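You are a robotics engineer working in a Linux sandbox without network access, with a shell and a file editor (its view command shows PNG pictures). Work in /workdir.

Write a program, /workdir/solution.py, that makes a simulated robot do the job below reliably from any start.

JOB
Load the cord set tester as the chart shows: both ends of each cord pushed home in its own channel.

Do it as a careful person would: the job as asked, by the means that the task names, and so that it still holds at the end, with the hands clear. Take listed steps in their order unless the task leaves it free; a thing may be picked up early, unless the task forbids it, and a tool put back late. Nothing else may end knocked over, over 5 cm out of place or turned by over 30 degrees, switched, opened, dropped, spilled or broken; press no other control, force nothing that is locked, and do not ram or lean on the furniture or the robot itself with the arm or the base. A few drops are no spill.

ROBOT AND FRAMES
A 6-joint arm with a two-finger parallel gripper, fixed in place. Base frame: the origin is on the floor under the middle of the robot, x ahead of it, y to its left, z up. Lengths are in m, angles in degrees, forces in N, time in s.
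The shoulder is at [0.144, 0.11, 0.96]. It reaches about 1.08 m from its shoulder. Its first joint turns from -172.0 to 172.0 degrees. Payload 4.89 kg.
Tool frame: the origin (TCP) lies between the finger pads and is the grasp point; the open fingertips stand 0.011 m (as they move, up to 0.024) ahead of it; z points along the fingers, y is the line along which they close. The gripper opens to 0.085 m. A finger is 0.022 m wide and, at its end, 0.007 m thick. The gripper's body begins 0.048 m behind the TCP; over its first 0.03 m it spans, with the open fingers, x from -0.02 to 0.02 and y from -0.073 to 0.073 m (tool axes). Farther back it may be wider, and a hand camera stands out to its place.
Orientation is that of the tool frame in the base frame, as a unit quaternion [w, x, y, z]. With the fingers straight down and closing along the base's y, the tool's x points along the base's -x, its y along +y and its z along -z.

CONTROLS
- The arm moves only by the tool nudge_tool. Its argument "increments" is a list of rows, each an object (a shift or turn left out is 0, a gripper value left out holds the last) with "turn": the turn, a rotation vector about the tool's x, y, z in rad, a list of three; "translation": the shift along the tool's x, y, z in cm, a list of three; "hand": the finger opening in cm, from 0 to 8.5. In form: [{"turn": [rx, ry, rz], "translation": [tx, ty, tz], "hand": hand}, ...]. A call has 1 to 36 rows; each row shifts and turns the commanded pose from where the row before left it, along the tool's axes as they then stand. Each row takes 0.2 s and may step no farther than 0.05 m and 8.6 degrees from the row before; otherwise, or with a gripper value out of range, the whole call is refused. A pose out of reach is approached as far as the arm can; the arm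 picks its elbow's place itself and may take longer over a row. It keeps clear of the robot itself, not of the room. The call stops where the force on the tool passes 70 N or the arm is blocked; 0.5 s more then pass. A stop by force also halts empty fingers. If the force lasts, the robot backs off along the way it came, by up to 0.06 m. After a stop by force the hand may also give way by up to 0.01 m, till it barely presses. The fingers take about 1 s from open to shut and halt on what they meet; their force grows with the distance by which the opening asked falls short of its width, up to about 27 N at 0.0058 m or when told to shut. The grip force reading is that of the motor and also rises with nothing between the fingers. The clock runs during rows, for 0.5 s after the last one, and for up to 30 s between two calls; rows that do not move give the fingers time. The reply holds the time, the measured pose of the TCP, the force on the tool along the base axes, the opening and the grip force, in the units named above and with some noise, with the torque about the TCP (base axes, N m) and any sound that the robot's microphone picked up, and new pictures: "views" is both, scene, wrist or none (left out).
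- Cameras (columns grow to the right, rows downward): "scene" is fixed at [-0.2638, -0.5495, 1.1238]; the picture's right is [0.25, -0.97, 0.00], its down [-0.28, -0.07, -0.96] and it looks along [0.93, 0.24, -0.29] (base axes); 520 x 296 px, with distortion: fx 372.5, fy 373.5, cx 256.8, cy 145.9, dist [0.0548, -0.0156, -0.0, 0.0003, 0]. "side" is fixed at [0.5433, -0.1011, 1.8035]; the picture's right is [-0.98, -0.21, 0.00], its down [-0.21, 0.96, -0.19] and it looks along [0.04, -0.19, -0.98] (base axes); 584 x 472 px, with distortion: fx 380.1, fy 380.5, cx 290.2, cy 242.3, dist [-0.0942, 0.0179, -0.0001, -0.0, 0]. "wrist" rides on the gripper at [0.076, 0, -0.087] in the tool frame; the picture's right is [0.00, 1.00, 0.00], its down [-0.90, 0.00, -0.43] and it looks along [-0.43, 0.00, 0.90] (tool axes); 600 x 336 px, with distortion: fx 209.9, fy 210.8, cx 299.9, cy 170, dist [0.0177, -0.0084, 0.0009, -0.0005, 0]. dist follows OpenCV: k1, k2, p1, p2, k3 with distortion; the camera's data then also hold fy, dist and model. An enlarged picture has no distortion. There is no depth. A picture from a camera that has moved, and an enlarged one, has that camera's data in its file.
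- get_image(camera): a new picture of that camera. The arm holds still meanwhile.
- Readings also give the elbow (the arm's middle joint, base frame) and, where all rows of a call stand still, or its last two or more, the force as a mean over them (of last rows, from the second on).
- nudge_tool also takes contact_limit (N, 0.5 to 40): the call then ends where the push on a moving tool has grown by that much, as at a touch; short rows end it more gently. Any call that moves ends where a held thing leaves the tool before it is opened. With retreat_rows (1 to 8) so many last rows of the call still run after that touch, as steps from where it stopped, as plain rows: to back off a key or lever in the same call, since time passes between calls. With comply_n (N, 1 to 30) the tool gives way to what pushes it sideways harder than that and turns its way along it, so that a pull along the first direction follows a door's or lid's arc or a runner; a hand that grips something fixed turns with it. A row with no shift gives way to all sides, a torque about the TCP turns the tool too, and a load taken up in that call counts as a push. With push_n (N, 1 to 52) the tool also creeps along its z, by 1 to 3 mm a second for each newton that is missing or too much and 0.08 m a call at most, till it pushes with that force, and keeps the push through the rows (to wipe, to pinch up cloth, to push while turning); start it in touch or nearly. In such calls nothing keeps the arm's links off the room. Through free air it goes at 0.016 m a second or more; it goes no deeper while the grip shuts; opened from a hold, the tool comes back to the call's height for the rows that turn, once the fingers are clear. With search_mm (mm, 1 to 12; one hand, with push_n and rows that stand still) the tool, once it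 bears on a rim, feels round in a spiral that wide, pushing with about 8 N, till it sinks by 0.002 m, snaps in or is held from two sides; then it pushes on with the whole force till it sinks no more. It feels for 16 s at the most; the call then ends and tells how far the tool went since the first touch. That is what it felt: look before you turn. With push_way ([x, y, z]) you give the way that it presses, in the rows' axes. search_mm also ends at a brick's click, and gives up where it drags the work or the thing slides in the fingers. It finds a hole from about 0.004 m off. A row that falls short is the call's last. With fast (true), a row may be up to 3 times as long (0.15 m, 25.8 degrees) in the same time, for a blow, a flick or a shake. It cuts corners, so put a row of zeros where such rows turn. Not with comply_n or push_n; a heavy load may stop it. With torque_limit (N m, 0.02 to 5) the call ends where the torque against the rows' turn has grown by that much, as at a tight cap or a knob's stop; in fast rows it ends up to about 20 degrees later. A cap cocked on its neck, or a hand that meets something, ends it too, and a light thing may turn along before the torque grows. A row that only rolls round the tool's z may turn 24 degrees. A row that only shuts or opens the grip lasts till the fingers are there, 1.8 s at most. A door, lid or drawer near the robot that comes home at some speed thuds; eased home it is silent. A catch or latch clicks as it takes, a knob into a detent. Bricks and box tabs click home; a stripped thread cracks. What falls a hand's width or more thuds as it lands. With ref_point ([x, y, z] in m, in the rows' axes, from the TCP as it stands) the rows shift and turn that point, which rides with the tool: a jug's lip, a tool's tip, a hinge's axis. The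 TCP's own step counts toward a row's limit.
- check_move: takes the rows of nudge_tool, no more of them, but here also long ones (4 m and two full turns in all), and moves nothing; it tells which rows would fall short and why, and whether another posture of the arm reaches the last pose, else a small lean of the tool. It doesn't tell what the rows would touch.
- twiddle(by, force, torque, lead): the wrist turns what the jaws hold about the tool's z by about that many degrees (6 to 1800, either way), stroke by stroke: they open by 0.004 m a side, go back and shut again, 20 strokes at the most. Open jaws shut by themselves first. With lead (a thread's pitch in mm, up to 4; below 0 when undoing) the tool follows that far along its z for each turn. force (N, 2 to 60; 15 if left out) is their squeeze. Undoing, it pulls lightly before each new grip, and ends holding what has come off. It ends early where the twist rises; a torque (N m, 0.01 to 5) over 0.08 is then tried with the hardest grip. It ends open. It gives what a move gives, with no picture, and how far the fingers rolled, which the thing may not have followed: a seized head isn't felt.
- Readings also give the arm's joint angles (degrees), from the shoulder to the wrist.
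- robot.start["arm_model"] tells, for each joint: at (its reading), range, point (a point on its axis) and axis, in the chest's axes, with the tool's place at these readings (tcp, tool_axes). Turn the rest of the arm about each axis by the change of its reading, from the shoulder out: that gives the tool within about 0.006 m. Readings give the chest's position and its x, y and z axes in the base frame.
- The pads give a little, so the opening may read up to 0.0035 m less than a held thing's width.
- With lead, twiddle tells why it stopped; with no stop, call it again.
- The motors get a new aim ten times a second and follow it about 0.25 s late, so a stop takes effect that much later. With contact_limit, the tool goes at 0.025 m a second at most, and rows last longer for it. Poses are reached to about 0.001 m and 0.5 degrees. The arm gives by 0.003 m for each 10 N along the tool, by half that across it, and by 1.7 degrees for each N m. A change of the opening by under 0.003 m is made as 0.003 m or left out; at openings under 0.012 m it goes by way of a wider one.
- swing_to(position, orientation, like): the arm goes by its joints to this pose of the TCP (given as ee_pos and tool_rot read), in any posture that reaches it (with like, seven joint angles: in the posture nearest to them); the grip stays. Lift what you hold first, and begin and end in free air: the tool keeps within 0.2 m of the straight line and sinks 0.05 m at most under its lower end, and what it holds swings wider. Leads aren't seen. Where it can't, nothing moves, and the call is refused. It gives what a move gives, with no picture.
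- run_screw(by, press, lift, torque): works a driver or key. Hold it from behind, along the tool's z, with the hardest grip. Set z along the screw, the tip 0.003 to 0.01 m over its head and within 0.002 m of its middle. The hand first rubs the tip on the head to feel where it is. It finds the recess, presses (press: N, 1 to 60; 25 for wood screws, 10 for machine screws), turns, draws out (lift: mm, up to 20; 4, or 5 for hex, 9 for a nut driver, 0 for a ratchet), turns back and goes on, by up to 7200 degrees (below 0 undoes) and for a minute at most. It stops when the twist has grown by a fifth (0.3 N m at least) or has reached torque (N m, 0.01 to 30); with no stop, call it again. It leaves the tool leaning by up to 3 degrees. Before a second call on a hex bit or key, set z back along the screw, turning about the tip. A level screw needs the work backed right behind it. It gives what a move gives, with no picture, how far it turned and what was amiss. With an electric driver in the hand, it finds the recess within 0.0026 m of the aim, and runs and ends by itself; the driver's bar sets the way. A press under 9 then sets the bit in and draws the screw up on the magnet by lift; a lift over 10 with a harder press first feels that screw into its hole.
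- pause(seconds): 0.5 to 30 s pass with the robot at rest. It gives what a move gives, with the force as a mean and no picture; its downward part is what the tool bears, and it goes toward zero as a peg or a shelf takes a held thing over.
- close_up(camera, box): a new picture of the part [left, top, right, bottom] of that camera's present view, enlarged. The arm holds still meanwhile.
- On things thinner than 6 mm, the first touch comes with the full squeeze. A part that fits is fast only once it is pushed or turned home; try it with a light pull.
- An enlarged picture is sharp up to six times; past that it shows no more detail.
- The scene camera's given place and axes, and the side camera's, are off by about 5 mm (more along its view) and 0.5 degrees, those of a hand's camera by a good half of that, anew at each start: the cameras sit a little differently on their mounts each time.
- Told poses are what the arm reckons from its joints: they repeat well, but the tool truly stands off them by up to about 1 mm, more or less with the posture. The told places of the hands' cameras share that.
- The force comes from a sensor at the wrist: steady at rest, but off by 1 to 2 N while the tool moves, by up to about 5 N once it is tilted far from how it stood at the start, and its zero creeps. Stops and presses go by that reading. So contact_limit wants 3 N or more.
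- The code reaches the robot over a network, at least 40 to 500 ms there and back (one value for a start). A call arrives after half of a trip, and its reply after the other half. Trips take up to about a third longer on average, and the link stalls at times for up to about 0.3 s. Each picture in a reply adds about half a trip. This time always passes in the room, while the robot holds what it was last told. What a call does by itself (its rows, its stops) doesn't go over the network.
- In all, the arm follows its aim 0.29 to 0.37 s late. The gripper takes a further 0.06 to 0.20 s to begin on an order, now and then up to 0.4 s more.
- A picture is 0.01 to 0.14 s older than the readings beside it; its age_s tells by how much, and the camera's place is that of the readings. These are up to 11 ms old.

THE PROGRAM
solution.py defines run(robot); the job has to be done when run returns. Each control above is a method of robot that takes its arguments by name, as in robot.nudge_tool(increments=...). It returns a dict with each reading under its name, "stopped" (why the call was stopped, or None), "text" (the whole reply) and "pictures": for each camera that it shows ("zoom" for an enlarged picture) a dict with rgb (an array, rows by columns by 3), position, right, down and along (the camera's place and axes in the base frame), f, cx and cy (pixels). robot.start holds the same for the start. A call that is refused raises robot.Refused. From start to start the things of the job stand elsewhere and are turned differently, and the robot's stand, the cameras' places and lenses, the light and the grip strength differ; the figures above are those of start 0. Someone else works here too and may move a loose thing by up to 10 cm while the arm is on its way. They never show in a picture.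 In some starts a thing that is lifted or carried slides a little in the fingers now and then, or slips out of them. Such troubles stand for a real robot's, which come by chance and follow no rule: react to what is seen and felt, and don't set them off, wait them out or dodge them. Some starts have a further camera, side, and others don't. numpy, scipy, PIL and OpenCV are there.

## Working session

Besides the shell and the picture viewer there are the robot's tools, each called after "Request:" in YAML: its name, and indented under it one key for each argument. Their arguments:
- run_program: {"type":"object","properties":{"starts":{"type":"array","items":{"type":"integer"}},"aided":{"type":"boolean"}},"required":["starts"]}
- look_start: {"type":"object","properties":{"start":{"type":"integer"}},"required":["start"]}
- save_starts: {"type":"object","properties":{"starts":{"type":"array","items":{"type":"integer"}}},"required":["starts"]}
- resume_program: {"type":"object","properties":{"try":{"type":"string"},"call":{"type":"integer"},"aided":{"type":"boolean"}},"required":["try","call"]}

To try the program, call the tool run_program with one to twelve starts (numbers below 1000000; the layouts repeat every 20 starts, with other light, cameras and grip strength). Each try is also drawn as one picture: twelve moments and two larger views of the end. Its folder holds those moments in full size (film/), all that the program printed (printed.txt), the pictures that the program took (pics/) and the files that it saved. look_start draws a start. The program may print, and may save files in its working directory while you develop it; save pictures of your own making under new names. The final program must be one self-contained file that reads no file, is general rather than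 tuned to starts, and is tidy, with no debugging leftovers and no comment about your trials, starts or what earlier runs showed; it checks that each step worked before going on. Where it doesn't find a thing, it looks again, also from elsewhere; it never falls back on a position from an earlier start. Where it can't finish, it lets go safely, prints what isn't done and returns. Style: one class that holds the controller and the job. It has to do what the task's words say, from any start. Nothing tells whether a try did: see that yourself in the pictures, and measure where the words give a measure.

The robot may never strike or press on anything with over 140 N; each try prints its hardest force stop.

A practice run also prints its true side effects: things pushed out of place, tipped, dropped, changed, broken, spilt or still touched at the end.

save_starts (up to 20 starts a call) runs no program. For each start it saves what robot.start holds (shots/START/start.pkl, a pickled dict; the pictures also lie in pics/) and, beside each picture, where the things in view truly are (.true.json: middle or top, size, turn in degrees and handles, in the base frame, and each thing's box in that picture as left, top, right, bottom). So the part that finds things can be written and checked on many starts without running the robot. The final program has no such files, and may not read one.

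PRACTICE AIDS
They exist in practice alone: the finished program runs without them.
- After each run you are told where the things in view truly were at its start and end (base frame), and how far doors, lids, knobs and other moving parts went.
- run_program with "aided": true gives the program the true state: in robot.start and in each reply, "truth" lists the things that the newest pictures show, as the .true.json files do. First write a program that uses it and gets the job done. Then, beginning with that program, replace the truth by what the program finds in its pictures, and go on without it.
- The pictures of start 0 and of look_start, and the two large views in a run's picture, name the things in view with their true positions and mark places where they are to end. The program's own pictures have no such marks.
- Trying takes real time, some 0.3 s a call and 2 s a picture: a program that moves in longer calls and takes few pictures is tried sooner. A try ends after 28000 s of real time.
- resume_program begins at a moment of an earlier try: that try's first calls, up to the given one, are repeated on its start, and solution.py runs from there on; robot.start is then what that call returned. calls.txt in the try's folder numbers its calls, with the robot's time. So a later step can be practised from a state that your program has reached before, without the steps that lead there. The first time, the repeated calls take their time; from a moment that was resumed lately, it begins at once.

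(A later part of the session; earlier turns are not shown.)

View /workdir/tmp/m_side_0.png

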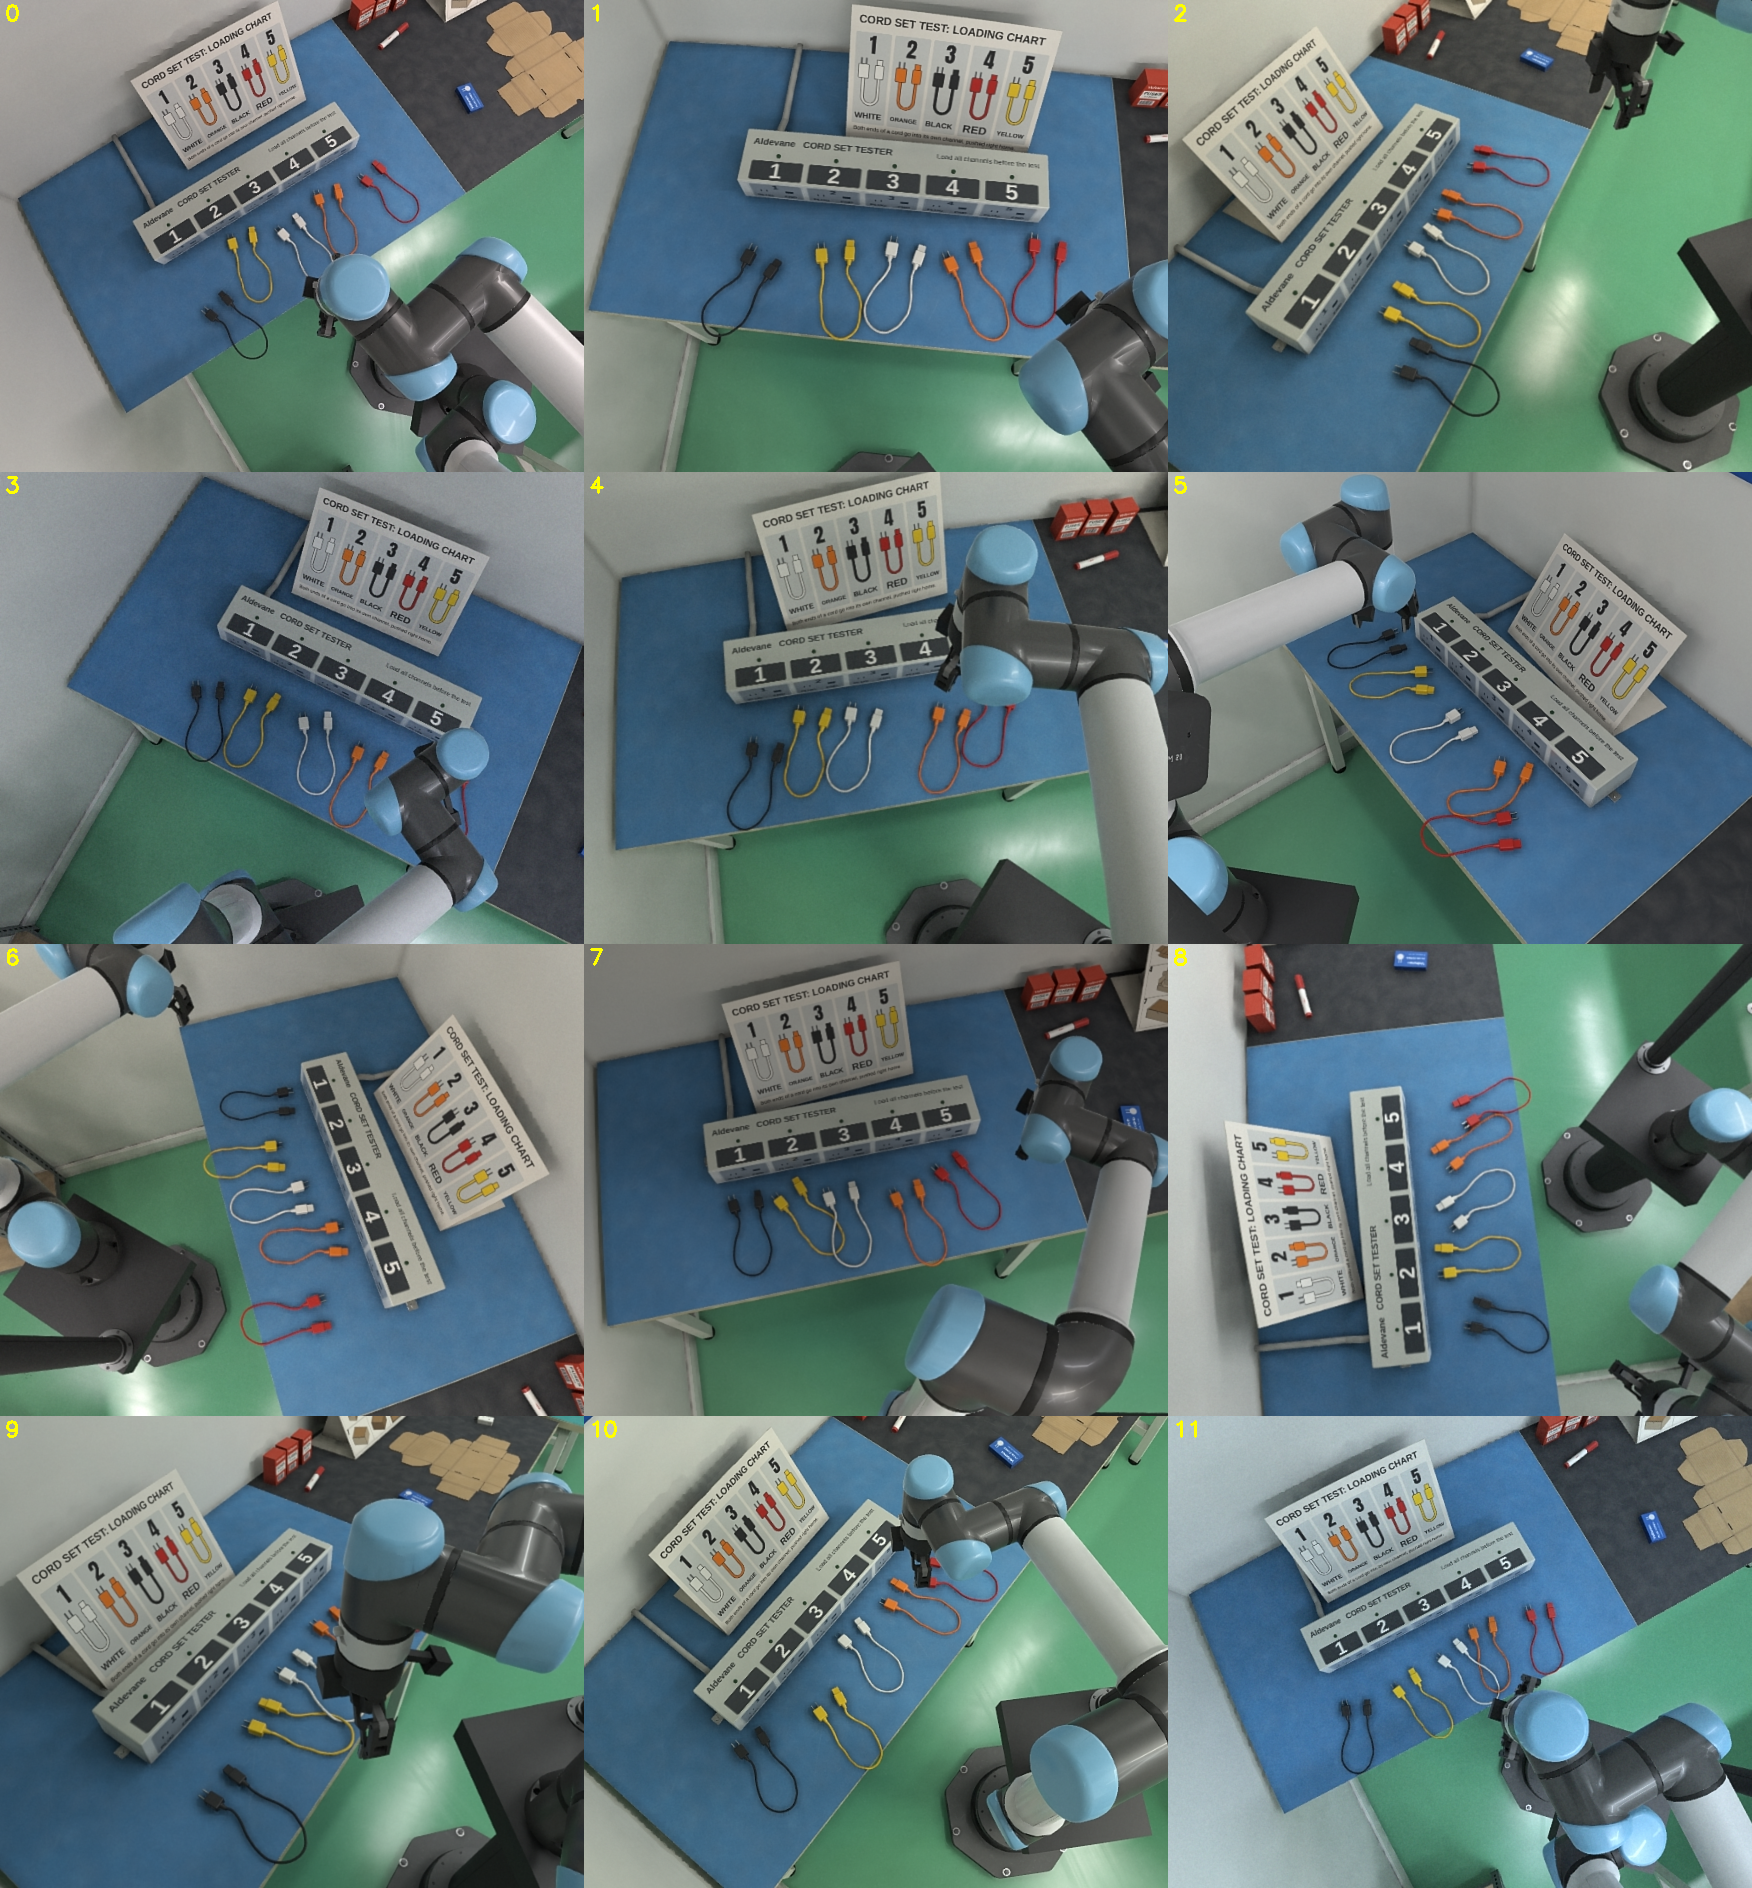

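View /workdir/tmp/m_scene_0.png

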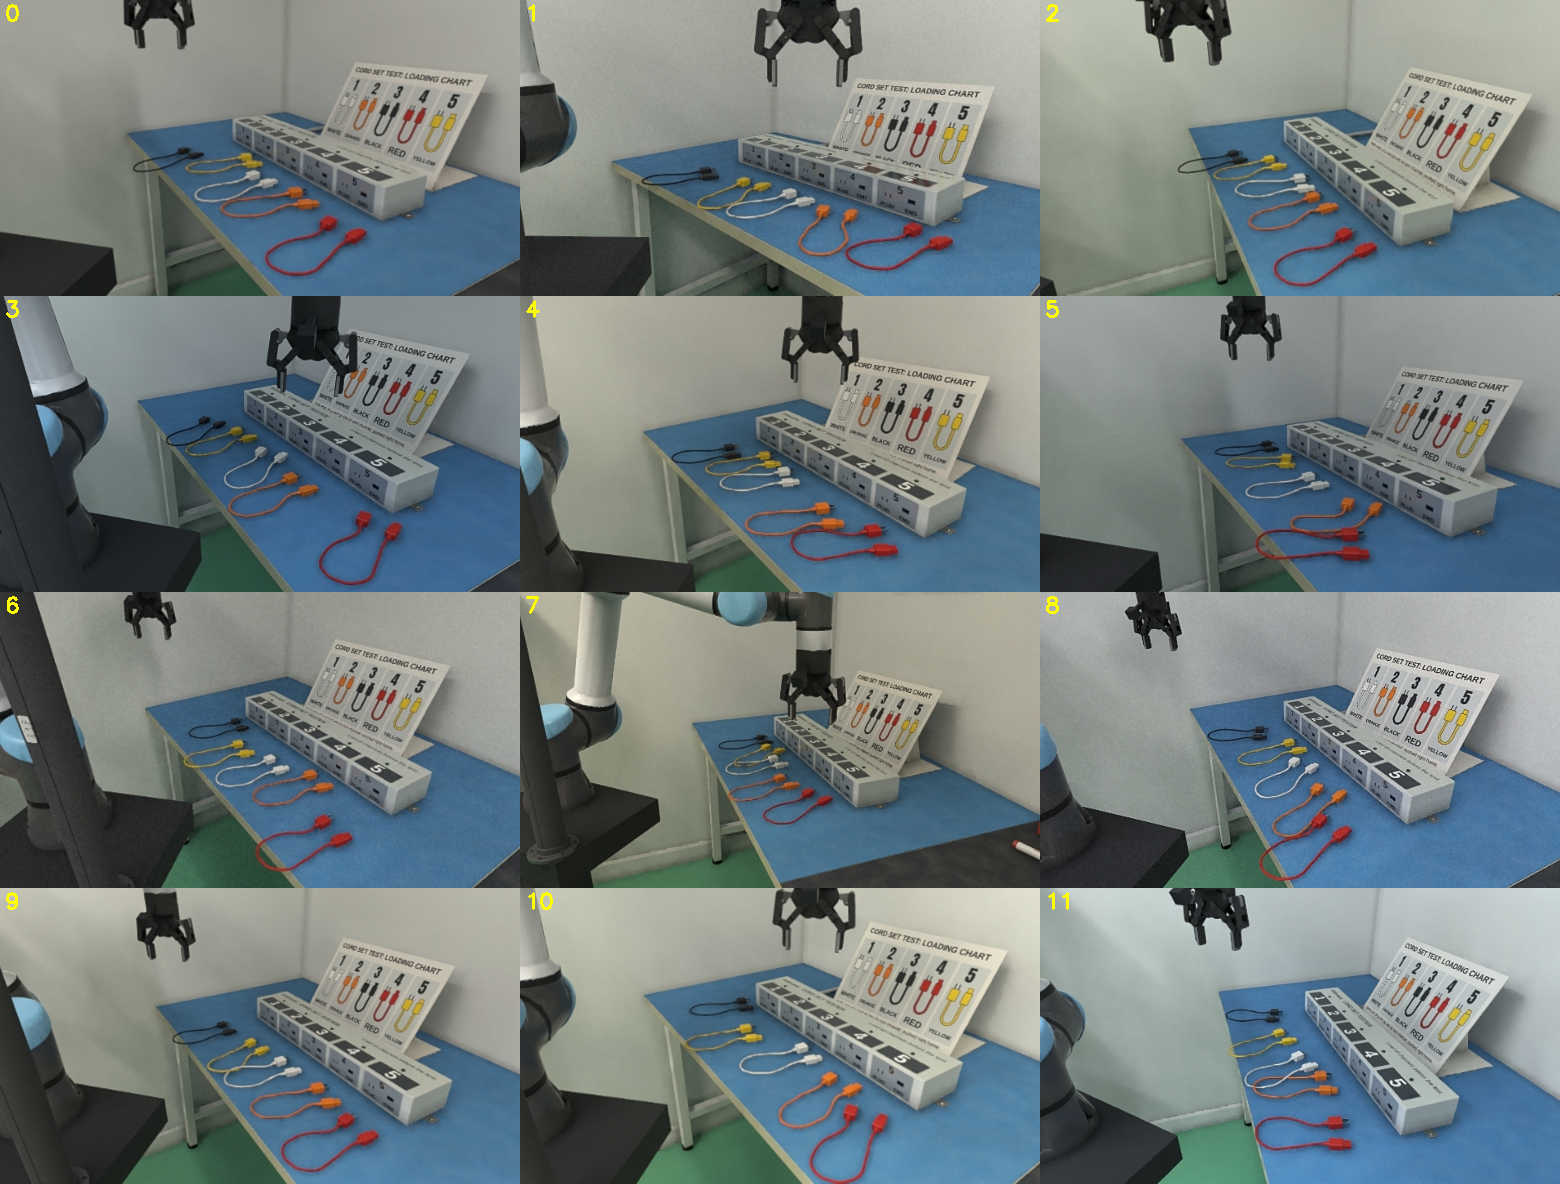

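View /workdir/tmp/m_wrist_0.png

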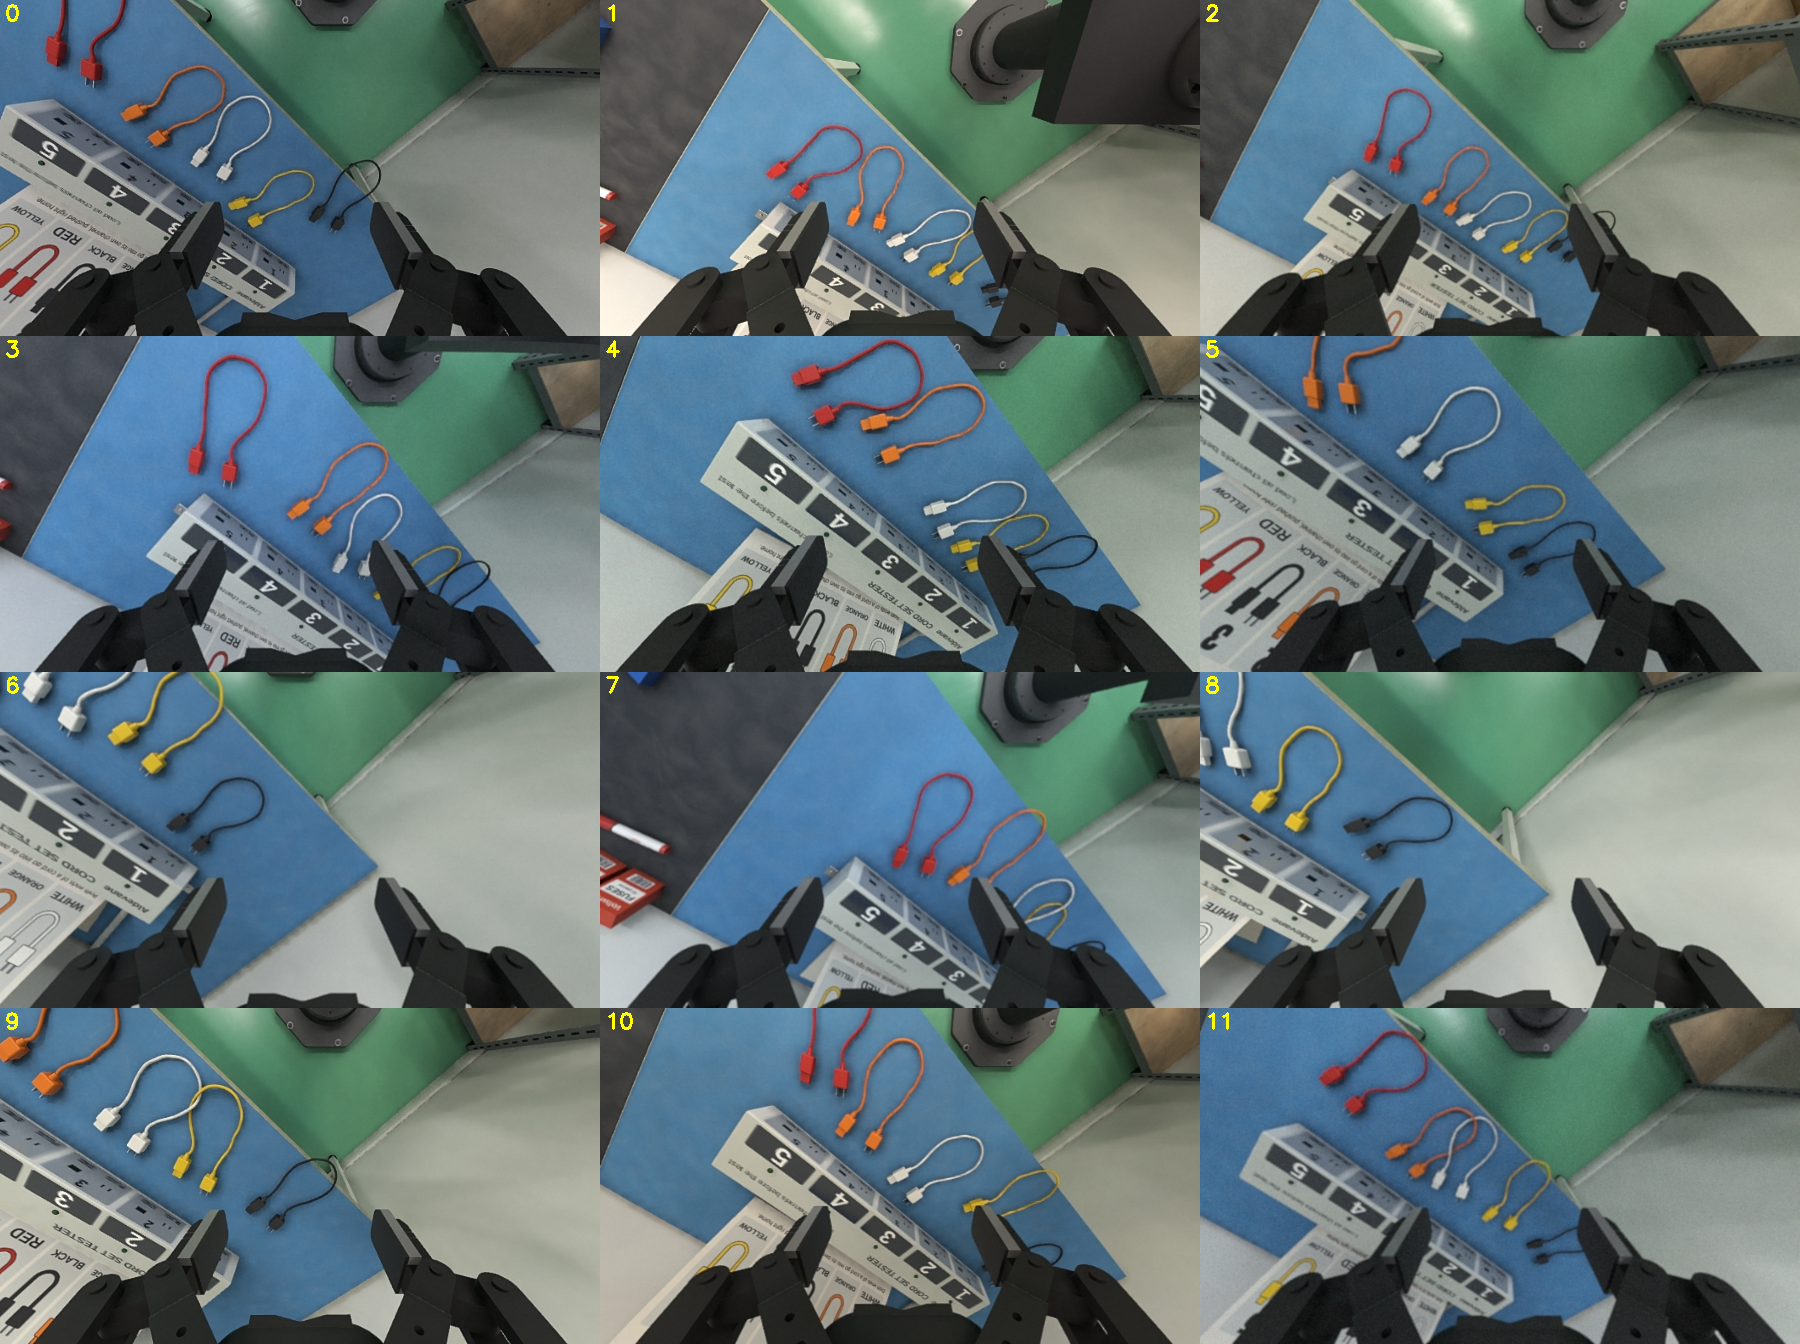

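View /workdir/tmp/m_side_1.png

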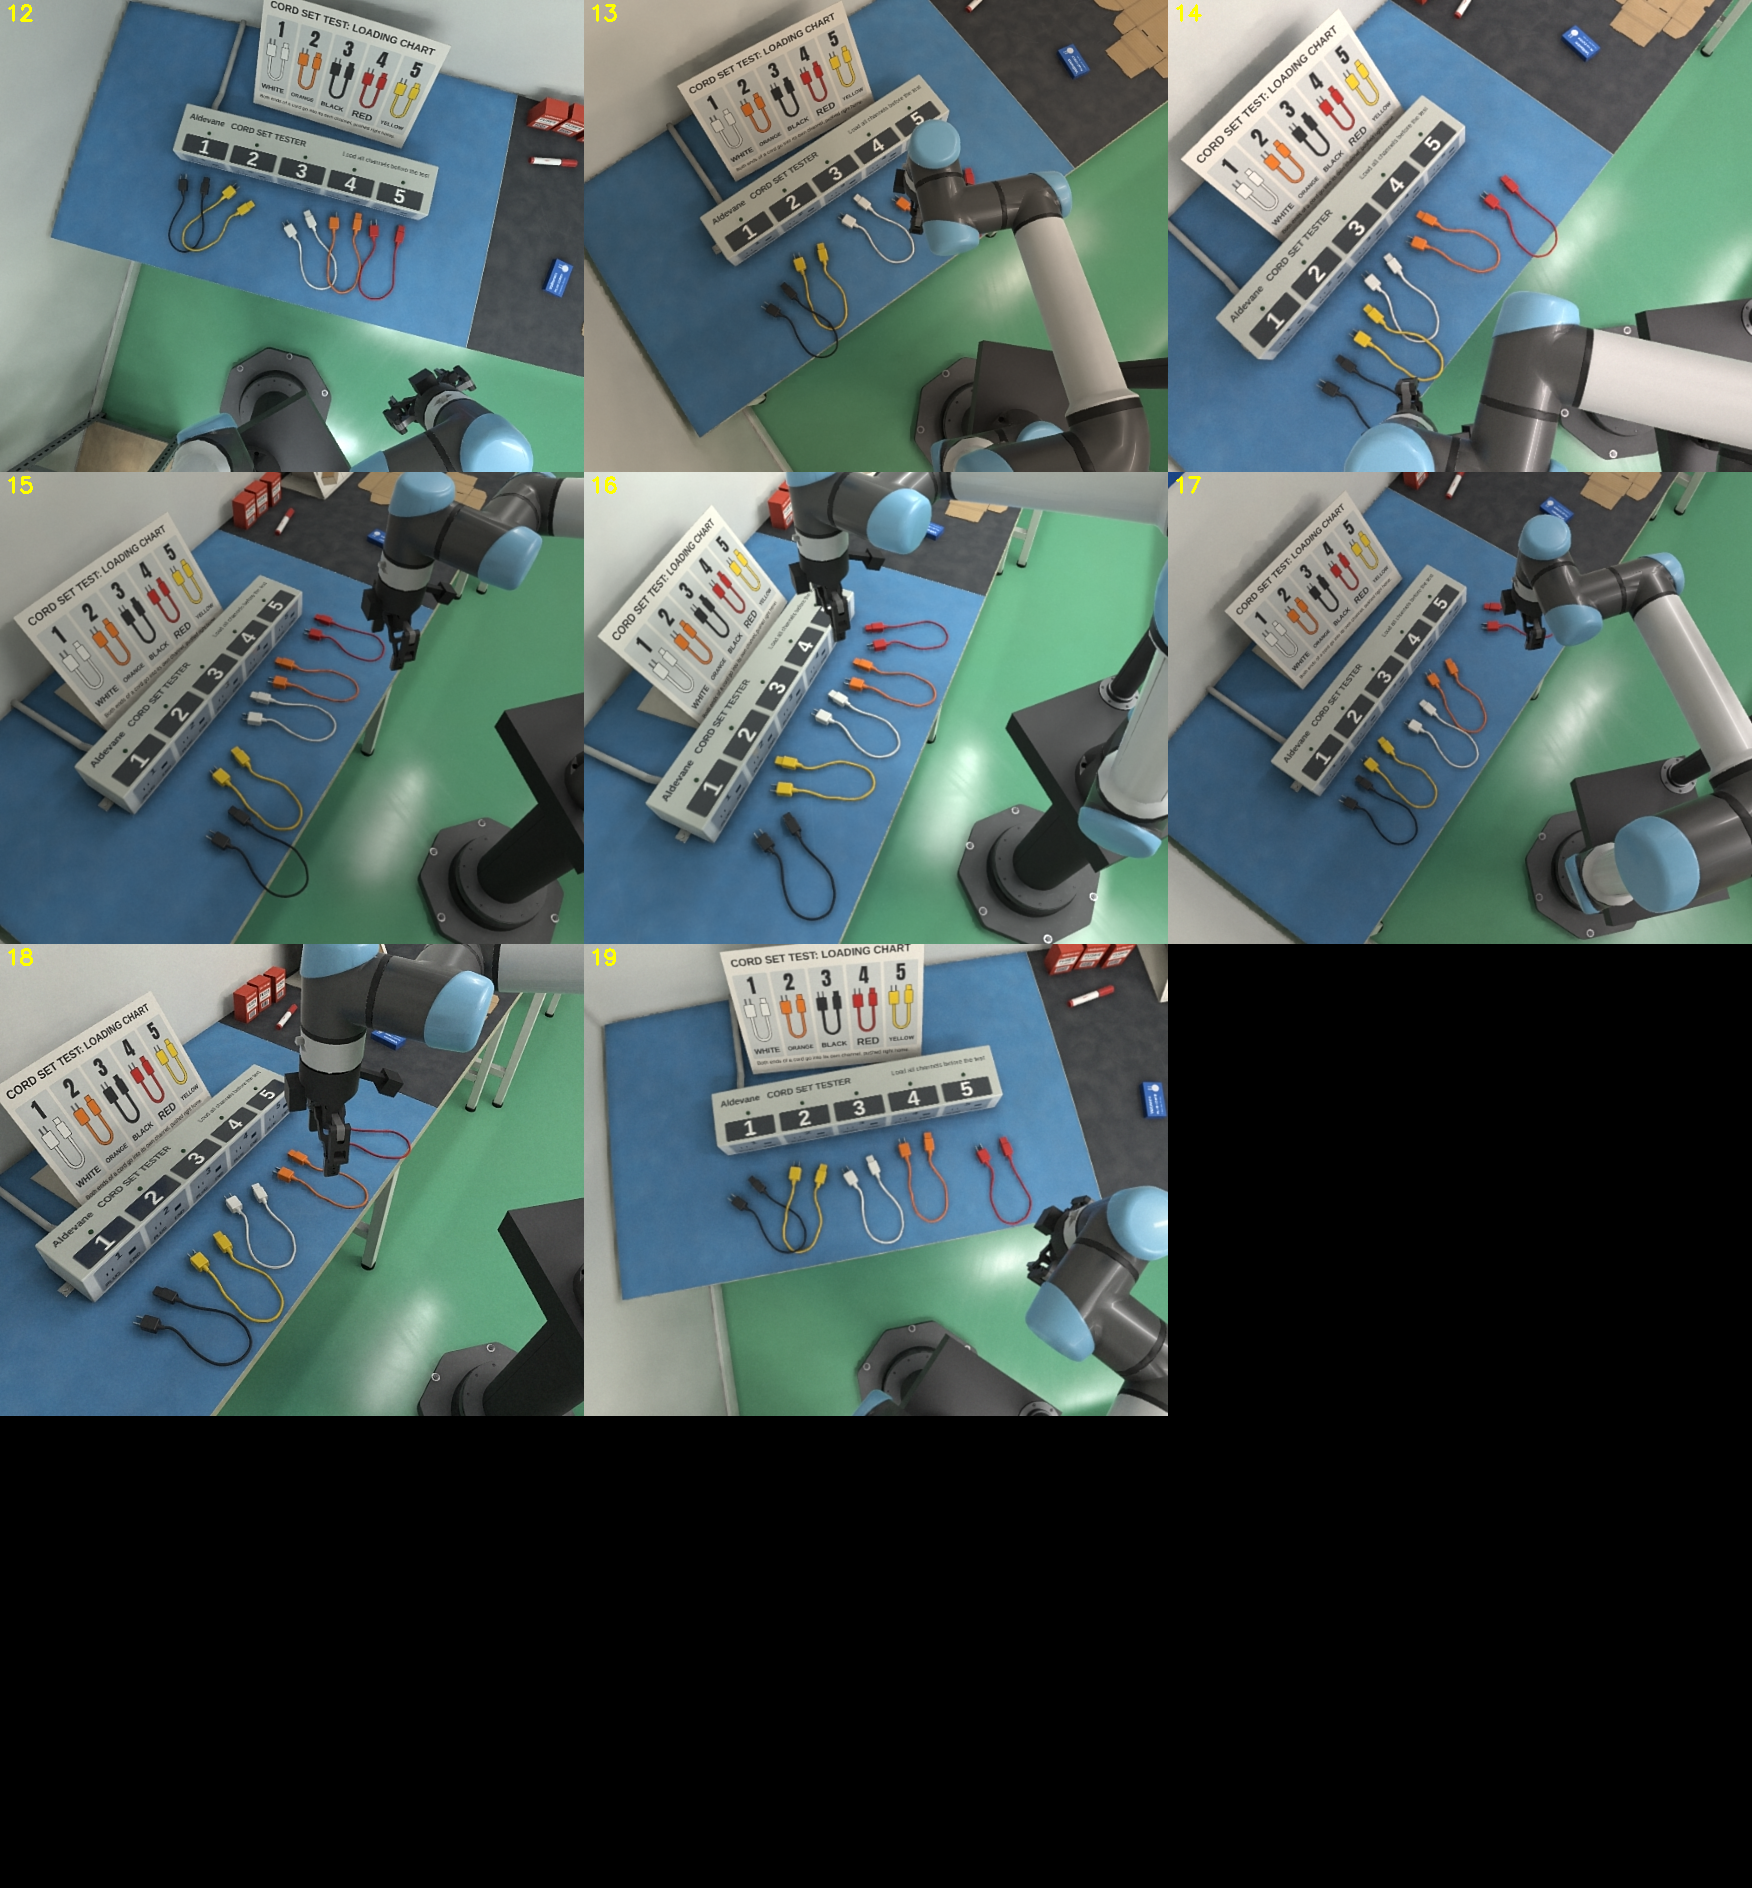

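```bash
cd /workdir; cat shots/16/pics/000_side.true.json | python3 -c "
import json,sys
for t in json.load(sys.stdin)['things']:
    if 'chart' in t['name']: print(t)"
python3 - <<'E'
import json,glob,collections
n=collections.Counter()
for f in glob.glob('/workdir/shots/*/pics/*.true.json'):
    for t in json.load(open(f))['things']: n[t['name']]+=1
print(n)
import pickle
for s in range(20):
    d=pickle.load(open(f'/workdir/shots/{s}/start.pkl','rb'))
    print(s,d['joint angles'],[(c,p['position'].round(2).tolist(),p['f']) for c,p in d['pictures'].items() if c!='wrist'], d['pictures']['wrist']['dist'], d['pictures']['wrist']['cx'])
E
```

```text
{'name': 'loading chart', 'centre': [0.711, -0.667, 0.873], 'size': [0.42, 0.193, 0.265], 'yaw': -130.0, 'tilt': 0, 'foot_top_z': [0.74, 1.005], 'box': [12, 31, 204, 257]}
Counter({'white cord': 60, 'white plug': 60, 'white connector': 60, 'orange cord': 60, 'orange plug': 60, 'orange connector': 60, 'black cord': 60, 'black plug': 60, 'black connector': 60, 'red cord': 60, 'red plug': 60, 'red connector': 60, 'yellow cord': 60, 'yellow plug': 60, 'yellow connector': 60, 'loading chart': 3})
0 [-37.3, -8.6, 0.0, 106.6, 98.1, 90.0, -37.3] [('scene', [-0.26, -0.55, 1.12], 372.5), ('side', [0.54, -0.1, 1.8], 380.1)] [ 0.0177 -0.0084  0.0009 -0.0005  0.    ] 299.9
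1 [-94.4, -3.6, 0.0, 107.1, 103.5, 90.0, -94.4] [('scene', [-0.42, -0.44, 1.09], 394.6), ('side', [0.25, -0.18, 1.78], 509.2)] [ 0.0177 -0.0084  0.0009 -0.0005  0.    ] 299.9
2 [-63.2, -5.1, 0.0, 98.5, 93.4, 90.0, -63.2] [('scene', [-0.12, -0.74, 1.2], 367.3), ('side', [0.79, 0.15, 1.63], 468.3)] [ 0.0177 -0.0084  0.0009 -0.0005  0.    ] 299.9
3 [-73.3, -6.3, 0.0, 112.8, 106.5, 90.0, -73.5] [('scene', [-0.31, -0.45, 1.23], 372.3), ('side', [0.22, -0.08, 2.13], 582.8)] [ 0.0177 -0.0084  0.0009 -0.0005  0.    ] 299.9
4 [-60.3, 6.0, 0.0, 96.4, 102.5, 90.0, -60.4] [('scene', [-0.3, -0.44, 1.23], 377.3), ('side', [0.36, -0.02, 1.76], 466.6)] [ 0.0177 -0.0084  0.0009 -0.0005  0.    ] 299.9
5 [-34.5, 9.0, 0.0, 92.0, 101.0, 90.0, -34.5] [('scene', [-0.24, -0.55, 1.11], 357.7), ('side', [-0.23, -0.46, 1.84], 582.8)] [ 0.0177 -0.0084  0.0009 -0.0005  0.    ] 299.9
6 [-11.5, -0.4, 0.0, 101.2, 100.9, 90.0, -11.4] [('scene', [-0.37, -0.48, 1.28], 334.9), ('side', [0.12, -0.49, 1.75], 420.6)] [ 0.0177 -0.0084  0.0009 -0.0005  0.    ] 299.9
7 [-80.5, 17.3, 0.0, 87.9, 105.2, 90.0, -80.5] [('scene', [-0.52, -0.86, 1.27], 394.6), ('side', [0.28, 0.02, 2.07], 582.8)] [ 0.0177 -0.0084  0.0009 -0.0005  0.    ] 299.9
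8 [0.3, 9.2, 0.0, 94.3, 103.7, 90.1, 0.3] [('scene', [-0.26, -0.59, 1.25], 337.6), ('side', [0.63, -0.25, 1.85], 441.2)] [ 0.0177 -0.0084  0.0009 -0.0005  0.    ] 299.9
9 [-38.8, -17.2, 0.0, 119.5, 102.4, 90.0, -38.8] [('scene', [-0.36, -0.57, 1.27], 342.7), ('side', [0.57, 0.17, 1.56], 480.4)] [ 0.0177 -0.0084  0.0009 -0.0005  0.    ] 299.9
10 [-72.4, 4.8, 0.0, 95.8, 100.7, 90.0, -72.4] [('scene', [-0.35, -0.52, 1.25], 368.0), ('side', [0.49, 0.08, 2.1], 578.7)] [ 0.0177 -0.0084  0.0009 -0.0005  0.    ] 299.9
11 [-45.6, -18.4, 0.0, 110.2, 91.8, 90.1, -45.6] [('scene', [-0.14, -0.64, 1.29], 336.9), ('side', [0.51, -0.15, 1.81], 375.7)] [ 0.0177 -0.0084  0.0009 -0.0005  0.    ] 299.9
12 [-96.5, -11.3, 0.0, 107.5, 96.2, 90.0, -96.5] [('scene', [-0.33, -0.31, 1.06], 394.6), ('side', [0.42, -0.32, 1.81], 408.5)] [ 0.0177 -0.0084  0.0009 -0.0005  0.    ] 299.9
13 [-69.5, 3.8, 0.0, 98.7, 102.5, 89.9, -69.7] [('scene', [-0.25, -0.79, 1.28], 348.8), ('side', [0.39, -0.08, 2.1], 564.2)] [ 0.0177 -0.0084  0.0009 -0.0005  0.    ] 299.9
14 [-19.8, 9.5, 0.0, 89.7, 99.2, 90.0, -19.9] [('scene', [-0.22, -0.38, 1.12], 383.3), ('side', [0.56, -0.15, 1.78], 479.4)] [ 0.0177 -0.0084  0.0009 -0.0005  0.    ] 299.9
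15 [-51.5, -1.6, 0.0, 111.2, 109.7, 90.0, -51.5] [('scene', [-0.2, -0.39, 1.3], 367.5), ('side', [0.74, 0.23, 1.61], 471.5)] [ 0.0177 -0.0084  0.0009 -0.0005  0.    ] 299.9
16 [-56.2, 11.9, 0.0, 93.0, 105.0, 90.0, -56.3] [('scene', [-0.23, -0.71, 1.28], 333.6), ('side', [0.64, 0.18, 1.64], 475.8)] [ 0.0177 -0.0084  0.0009 -0.0005  0.    ] 299.9
17 [-82.5, 1.6, 0.0, 92.2, 93.8, 90.0, -82.4] [('scene', [-0.4, -0.48, 1.27], 394.3), ('side', [0.49, 0.01, 2.1], 555.9)] [ 0.0177 -0.0084  0.0009 -0.0005  0.    ] 299.9
18 [-37.2, 4.6, 0.0, 98.6, 103.2, 90.0, -37.3] [('scene', [-0.21, -0.42, 1.13], 347.6), ('side', [0.7, 0.28, 1.54], 494.3)] [ 0.0177 -0.0084  0.0009 -0.0005  0.    ] 299.9
19 [-94.5, -8.8, 0.0, 109.9, 101.1, 90.0, -94.5] [('scene', [-0.37, -0.5, 1.12], 369.3), ('side', [0.36, -0.23, 1.79], 461.1)] [ 0.0177 -0.0084  0.0009 -0.0005  0.    ] 299.9
```

```bash
cd /workdir; cat > tmp/lib.py <<'E'
import numpy as np, cv2, pickle, json
from scipy.spatial.transform import Rotation as Rot
def K(p): return np.array([[p['f'],0,p['cx']],[0,p.get('fy',p['f']),p['cy']],[0,0,1.]])
def D(p): return np.array(p.get('dist',np.zeros(5)),float)
def Rc(p): return np.array([p['right'],p['down'],p['along']],float)
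def rays(p,uv):
    uv=np.asarray(uv,float).reshape(-1,1,2)
    n=cv2.undistortPoints(uv,K(p),D(p)).reshape(-1,2)
    return np.c_[n,np.ones(len(n))]@Rc(p)
def onz(p,uv,z):
    r=rays(p,uv); c=np.array(p['position'])
    return c+r*((z-c[2])/r[:,2])[:,None]
def proj(p,X):
    X=np.asarray(X,float).reshape(-1,3)
    q=(X-np.array(p['position']))@Rc(p).T
    return cv2.projectPoints(q,np.zeros(3),np.zeros(3),K(p),D(p))[0].reshape(-1,2)
def tri(ps,uvs):
    A=np.zeros((3,3));b=np.zeros(3)
    for p,uv in zip(ps,uvs):
        r=rays(p,[uv])[0]; r/=np.linalg.norm(r); M=np.eye(3)-np.outer(r,r); A+=M;b+=M@np.array(p['position'])
    return np.linalg.solve(A,b)
E
python3 - <<'E'
import sys; sys.path.insert(0,'/workdir/tmp')
from lib import *
d=pickle.load(open('/workdir/shots/0/start.pkl','rb'))
P=d['pictures']
for z in (0.80,0.81,0.82):
    print(onz(P['side'],[(133,222),(336,102),(359,128),(152,254)],z).round(3))
print(tri([P['side'],P['scene'],P['wrist']],[(359,128),(391,186),(17,114)]))
E
```

```text
[[ 1.021 -0.253  0.8  ]
 [ 0.544 -0.729  0.8  ]
 [ 0.463 -0.661  0.8  ]
 [ 0.943 -0.178  0.8  ]]
[[ 1.016 -0.251  0.81 ]
 [ 0.544 -0.723  0.81 ]
 [ 0.464 -0.656  0.81 ]
 [ 0.939 -0.178  0.81 ]]
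[[ 1.012 -0.25   0.82 ]
 [ 0.544 -0.716  0.82 ]
 [ 0.465 -0.65   0.82 ]
 [ 0.935 -0.177  0.82 ]]
[ 0.46950066 -0.63401654  0.82357502]
```

Request:
save_starts:
  starts: [20,21,22,23,24,25,26,27,28,29,30,31,32,33,34,35,36,37,38,39]

```text
shots/20: start.pkl, pics/000_scene.true.json, pics/000_wrist.true.json, pics/000_side.true.json
shots/21: start.pkl, pics/000_scene.true.json, pics/000_wrist.true.json, pics/000_side.true.json
shots/22: start.pkl, pics/000_scene.true.json, pics/000_wrist.true.json, pics/000_side.true.json
shots/23: start.pkl, pics/000_scene.true.json, pics/000_wrist.true.json, pics/000_side.true.json
shots/24: start.pkl, pics/000_scene.true.json, pics/000_wrist.true.json, pics/000_side.true.json
shots/25: start.pkl, pics/000_scene.true.json, pics/000_wrist.true.json, pics/000_side.true.json
shots/26: start.pkl, pics/000_scene.true.json, pics/000_wrist.true.json, pics/000_side.true.json
shots/27: start.pkl, pics/000_scene.true.json, pics/000_wrist.true.json, pics/000_side.true.json
shots/28: start.pkl, pics/000_scene.true.json, pics/000_wrist.true.json, pics/000_side.true.json
shots/29: start.pkl, pics/000_scene.true.json, pics/000_wrist.true.json, pics/000_side.true.json
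shots/30: start.pkl, pics/000_scene.true.json, pics/000_wrist.true.json, pics/000_side.true.json
shots/31: start.pkl, pics/000_scene.true.json, pics/000_wrist.true.json, pics/000_side.true.json
shots/32: start.pkl, pics/000_scene.true.json, pics/000_wrist.true.json, pics/000_side.true.json
shots/33: start.pkl, pics/000_scene.true.json, pics/000_wrist.true.json, pics/000_side.true.json
shots/34: start.pkl, pics/000_scene.true.json, pics/000_wrist.true.json, pics/000_side.true.json
shots/35: start.pkl, pics/000_scene.true.json, pics/000_wrist.true.json, pics/000_side.true.json
shots/36: start.pkl, pics/000_scene.true.json, pics/000_wrist.true.json, pics/000_side.true.json
shots/37: start.pkl, pics/000_scene.true.json, pics/000_wrist.true.json, pics/000_side.true.json
shots/38: start.pkl, pics/000_scene.true.json, pics/000_wrist.true.json, pics/000_side.true.json
shots/39: start.pkl, pics/000_scene.true.json, pics/000_wrist.true.json, pics/000_side.true.json
```

```bash
cd /workdir; cat > tmp/base.py <<'E'
import numpy as np, cv2, pickle, time
from scipy.spatial.transform import Rotation as Rot
def quat2R(q): return Rot.from_quat([q[1],q[2],q[3],q[0]]).as_matrix()
def frame(yaw,pitch=0.0):
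    # yaw: heading in which the camera looks (tool -x); pitch>0 tilts the fingers toward that heading
    f=np.array([np.cos(yaw),np.sin(yaw),0]); l=np.array([-np.sin(yaw),np.cos(yaw),0]); up=np.array([0,0,1.])
    z=-up*np.cos(pitch)+f*np.sin(pitch)
    return np.column_stack([np.cross(l,z),l,z])
class B:
    def __init__(s,robot):
        s.r=robot; s.last=robot.start; s.n=0; s.log={}
    @property
    def p(s): return np.array(s.last['ee_pos'])
    @property
    def R(s): return quat2R(s.last['tool_rot'])
    def rows(s,p0,R0,p1,R1,step=0.04,rstep=7,hand=None):
        rv=Rot.from_matrix(R0.T@R1).as_rotvec()
        n=int(max(1,np.ceil(np.linalg.norm(p1-p0)/step),np.ceil(np.degrees(np.linalg.norm(rv))/rstep)))
        out=[];R=R0
        for i in range(n):
            row={'translation':(R.T@(p1-p0)/n*100).tolist(),'turn':(rv/n).tolist()}
            if hand is not None: row['hand']=hand*100
            out.append(row); R=R@Rot.from_rotvec(rv/n).as_matrix()
        return out
    def go(s,p,R,hand=None,step=0.04,**kw):
        rows=s.rows(s.p,s.R,np.array(p,float),R,step=step,hand=hand)
        for i in range(0,len(rows),36):
            s.last=s.r.nudge_tool(increments=rows[i:i+36],**kw)
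        print('go',np.round(p,4),'->',s.last['ee_pos'],s.last['tool_rot'],'F',s.last['force'],'open',s.last['opening'],s.last['stopped'],'t',s.last['t'])
        return s.last
    def pic(s,name,cam='wrist',box=None):
        r=s.r.get_image(camera=cam) if box is None else s.r.close_up(camera=cam,box=box)
        p=r['pictures'][cam if box is None else 'zoom']
        s.log[name]=dict(p,ee=r.get('ee_pos'),q=r.get('tool_rot'),truth=r.get('truth'))
        pickle.dump(s.log,open('log.pkl','wb'))
        if box is not None and s.n==0: print(r['text'],{k:v for k,v in p.items() if k!='rgb'},p['rgb'].shape); s.n=1
        return p
E
cat tmp/base.py > solution.py; cat >> solution.py <<'E'
def run(robot):
    b=B(robot)
    c=np.array([0.70,-0.413,0]); n=np.array([0.709,-0.705,0]); l=np.array([0.705,0.709,0]); yaw=np.arctan2(n[1],n[0]); Z=np.array([0,0,1.])
    r=b.go(c-0.16*n+1.0*Z,frame(yaw)); print(r['text']); print(r.keys())
    b.pic('high')
    b.go(c-0.10*n+0.90*Z,frame(yaw)); b.pic('mid')
    b.go(c-0.10*n+0.84*Z,frame(yaw,0.5)); b.pic('tilt'); b.pic('tiltz',box=[200,60,400,172])
    b.go(c-0.06*n+0.80*Z,frame(yaw,0.0)); b.pic('low'); b.pic('lowz',box=[200,100,400,212]);b.pic('lowz6',box=[250,140,350,196])
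    b.go(c-0.06*n+0.86*Z,frame(yaw,0.0))
    y=np.radians(-34)
    b.go([0.612,-0.317,0.82],frame(y)); b.pic('plug'); b.pic('plugz',box=[200,100,400,212])
    b.go([0.612,-0.317,0.80],frame(y+np.pi/2)); b.pic('plugs'); b.pic('plugsz',box=[200,100,400,212])
    b.go([0.572,-0.362,0.82],frame(y)); b.pic('con'); b.pic('conz',box=[200,100,400,212])
    b.go([0.572,-0.362,0.80],frame(y-np.pi/2)); b.pic('cons'); b.pic('consz',box=[200,100,400,212])
    b.pic('sidez','side',[200,150,400,300]); b.pic('scenez','scene',[300,150,440,230])
E
```

```text
(no output)
```

Request:
run_program:
  starts: [0]
  aided: true

```text
start 0: the program ran to its end; ended at 28 s after 26 calls; force stops 0; side effects: none; picture: runs/003_start0/film.png
truly, at the start (base frame, m): white cord middle [0.51, -0.268, 0.744]; white plug middle [0.612, -0.317, 0.749], turned -124.0 degrees; white connector middle [0.572, -0.362, 0.748], turned -132.0 degrees; orange cord middle [0.454, -0.36, 0.744]; orange plug middle [0.533, -0.44, 0.749], turned -149.0 degrees; orange connector middle [0.481, -0.469, 0.748], turned -157.0 degrees; black cord middle [0.647, -0.02, 0.742]; black plug middle [0.755, -0.054, 0.749], turned -115.0 degrees; black connector middle [0.722, -0.105, 0.748], turned -123.0 degrees; red cord middle [0.303, -0.486, 0.744]; red plug middle [0.409, -0.524, 0.749], turned -116.0 degrees; red connector middle [0.374, -0.573, 0.748], turned -124.0 degrees; yellow cord middle [0.663, -0.182, 0.744]; yellow plug middle [0.745, -0.261, 0.749], turned -150.0 degrees; yellow connector middle [0.693, -0.291, 0.748], turned -158.0 degrees
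truly, at the end (base frame, m): white cord middle [0.51, -0.268, 0.744]; white plug middle [0.612, -0.317, 0.749], turned -124.0 degrees; white connector middle [0.572, -0.362, 0.748], turned -132.0 degrees; orange cord middle [0.454, -0.36, 0.744]; orange plug middle [0.533, -0.44, 0.749], turned -149.0 degrees; orange connector middle [0.481, -0.469, 0.748], turned -157.0 degrees; black cord middle [0.647, -0.02, 0.742]; black plug middle [0.755, -0.054, 0.749], turned -115.0 degrees; black connector middle [0.722, -0.105, 0.748], turned -123.0 degrees; red cord middle [0.303, -0.486, 0.744]; red plug middle [0.409, -0.524, 0.749], turned -116.0 degrees; red connector middle [0.374, -0.573, 0.748], turned -124.0 degrees; yellow cord middle [0.663, -0.182, 0.744]; yellow plug middle [0.745, -0.261, 0.749], turned -150.0 degrees; yellow connector middle [0.693, -0.291, 0.748], turned -158.0 degrees; loading chart middle [0.85, -0.664, 0.873], turned -135.0 degrees
go [ 0.5866 -0.3002  1.    ] -> [0.5863, -0.3007, 1.0001] [0.0, 0.382, 0.924, 0.001] F [0.1, 0.2, -0.1] open 0.0852 None t 2.2
t: 2.2
ee_pos: [0.5863, -0.3007, 1.0001]
tool_rot: [0.0, 0.382, 0.924, 0.001]
force: [0.1, 0.2, -0.1]
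torque: [-0.03, 0.03, -0.01]
opening: 0.0852
grasp_force: 0.1
joint angles: [-42.5, 16.4, 0.0, 92.3, 108.6, 89.9, 2.4]
elbow: [0.153, -0.0761, 1.3681]
joints allow a turn about the tool's z of: [170.0, -170.0]
chest position: [0.0001, 0.0001, 0.9599]
chest axes: [[1.0, -0.0001, 0.0], [0.0001, 1.0, 0.0], [0.0, 0.0, 1.0]]
dict_keys(['stopped', 'text', 't', 'ee_pos', 'tool_rot', 'force', 'torque', 'opening', 'grasp_force', 'joint angles', 'elbow', "joints allow a turn about the tool's z of", 'chest position', 'chest axes', 'truth', 'pictures'])
go [ 0.6291 -0.3425  0.9   ] -> [0.6286, -0.3421, 0.9002] [-0.001, 0.382, 0.924, -0.001] F [0.0, -0.5, 0.3] open 0.0852 None t 4.2
go [ 0.6291 -0.3425  0.84  ] -> [0.6292, -0.3427, 0.84] [0.229, 0.37, 0.895, -0.094] F [0.5, 0.6, -0.1] open 0.0852 None t 6.7
2.98 times; it has an f, cx and cy of its own {'position': array([ 0.5522, -0.266 ,  0.8789]), 'right': array([0.7058, 0.7084, 0.0019]), 'down': array([ 0.4123, -0.413 ,  0.8121]), 'along': array([ 0.5762, -0.5724, -0.5836]), 'f': 626.5, 'cx': 299.4, 'cy': 325.8, 'age_s': 0.034} (332, 600, 3)
go [ 0.6575 -0.3707  0.8   ] -> [0.658, -0.3703, 0.7999] [0.002, 0.38, 0.925, -0.001] F [0.0, 0.0, 0.1] open 0.0852 None t 9.3
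go [ 0.6575 -0.3707  0.86  ] -> [0.6571, -0.3711, 0.8598] [-0.003, 0.38, 0.925, 0.0] F [0.1, -0.2, -0.3] open 0.0852 None t 11.8
go [ 0.612 -0.317  0.82 ] -> [0.6121, -0.3171, 0.8196] [0.0, 0.293, 0.956, 0.002] F [0.0, 0.1, -0.1] open 0.0852 None t 13.4
go [ 0.612 -0.317  0.8  ] -> [0.6126, -0.3175, 0.8001] [-0.001, -0.469, 0.883, -0.003] F [0.2, -0.1, 0.5] open 0.0852 None t 17.8
go [ 0.572 -0.362  0.82 ] -> [0.5716, -0.3615, 0.8199] [0.0, 0.293, 0.956, 0.002] F [0.8, 0.4, 0.0] open 0.0852 None t 22.1
go [ 0.572 -0.362  0.8  ] -> [0.5716, -0.3619, 0.8001] [0.0, 0.882, 0.47, -0.001] F [0.3, -0.2, 0.4] open 0.0852 None t 26.4
```

```bash
cd /workdir; ls runs/003_start0 runs/003_start0/*/; cat runs/003_start0/calls.txt | head -8; cat > tmp/show.py <<'E'
import sys,pickle,numpy as np,cv2
log=pickle.load(open(sys.argv[1],'rb')); cols=int(sys.argv[2]); names=sys.argv[3:] or list(log)
ims=[]
for n in names:
    im=log[n]['rgb'][:,:,::-1].copy(); cv2.putText(im,n,(5,20),0,0.6,(0,255,255),2); ims.append(im)
H=max(i.shape[0] for i in ims);W=max(i.shape[1] for i in ims)
ims=[cv2.copyMakeBorder(i,0,H-i.shape[0],0,W-i.shape[1],0) for i in ims]
while len(ims)%cols: ims.append(np.zeros_like(ims[0]))
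cv2.imwrite('/workdir/tmp/show.png',np.vstack([np.hstack(ims[k:k+cols]) for k in range(0,len(ims),cols)]))
E
python3 tmp/show.py $(find runs/003_start0 -name log.pkl) 3
```

```text
runs/003_start0:
calls.txt
film
film.png
log.pkl
pics
printed.txt
solution.py

runs/003_start0/film/:
00_0s.png
01_0s.png
02_7s.png
03_7s.png
04_12s.png
05_12s.png
06_18s.png
07_18s.png
08_26s.png
09_26s.png
10_28s.png
11_28s.png

runs/003_start0/pics/:
000_scene.json
000_scene.png
000_side.json
000_side.png
000_wrist.json
000_wrist.png
002_wrist.json
002_wrist.png
004_wrist.json
004_wrist.png
007_wrist.json
007_wrist.png
008_zoom.json
008_zoom.png
010_wrist.json
010_wrist.png
011_zoom.json
011_zoom.png
012_zoom.json
012_zoom.png
016_wrist.json
016_wrist.png
017_zoom.json
017_zoom.png
020_wrist.json
020_wrist.png
021_zoom.json
021_zoom.png
023_wrist.json
023_wrist.png
024_zoom.json
024_zoom.png
027_wrist.json
027_wrist.png
028_zoom.json
028_zoom.png
029_zoom.json
029_zoom.png
030_zoom.json
030_zoom.png
1 2.2 s nudge_tool
2 2.5 s get_image
3 4.2 s nudge_tool
4 4.4 s get_image
5 6.7 s nudge_tool
6 7.0 s get_image
7 7.3 s close_up
8 9.3 s nudge_tool
```

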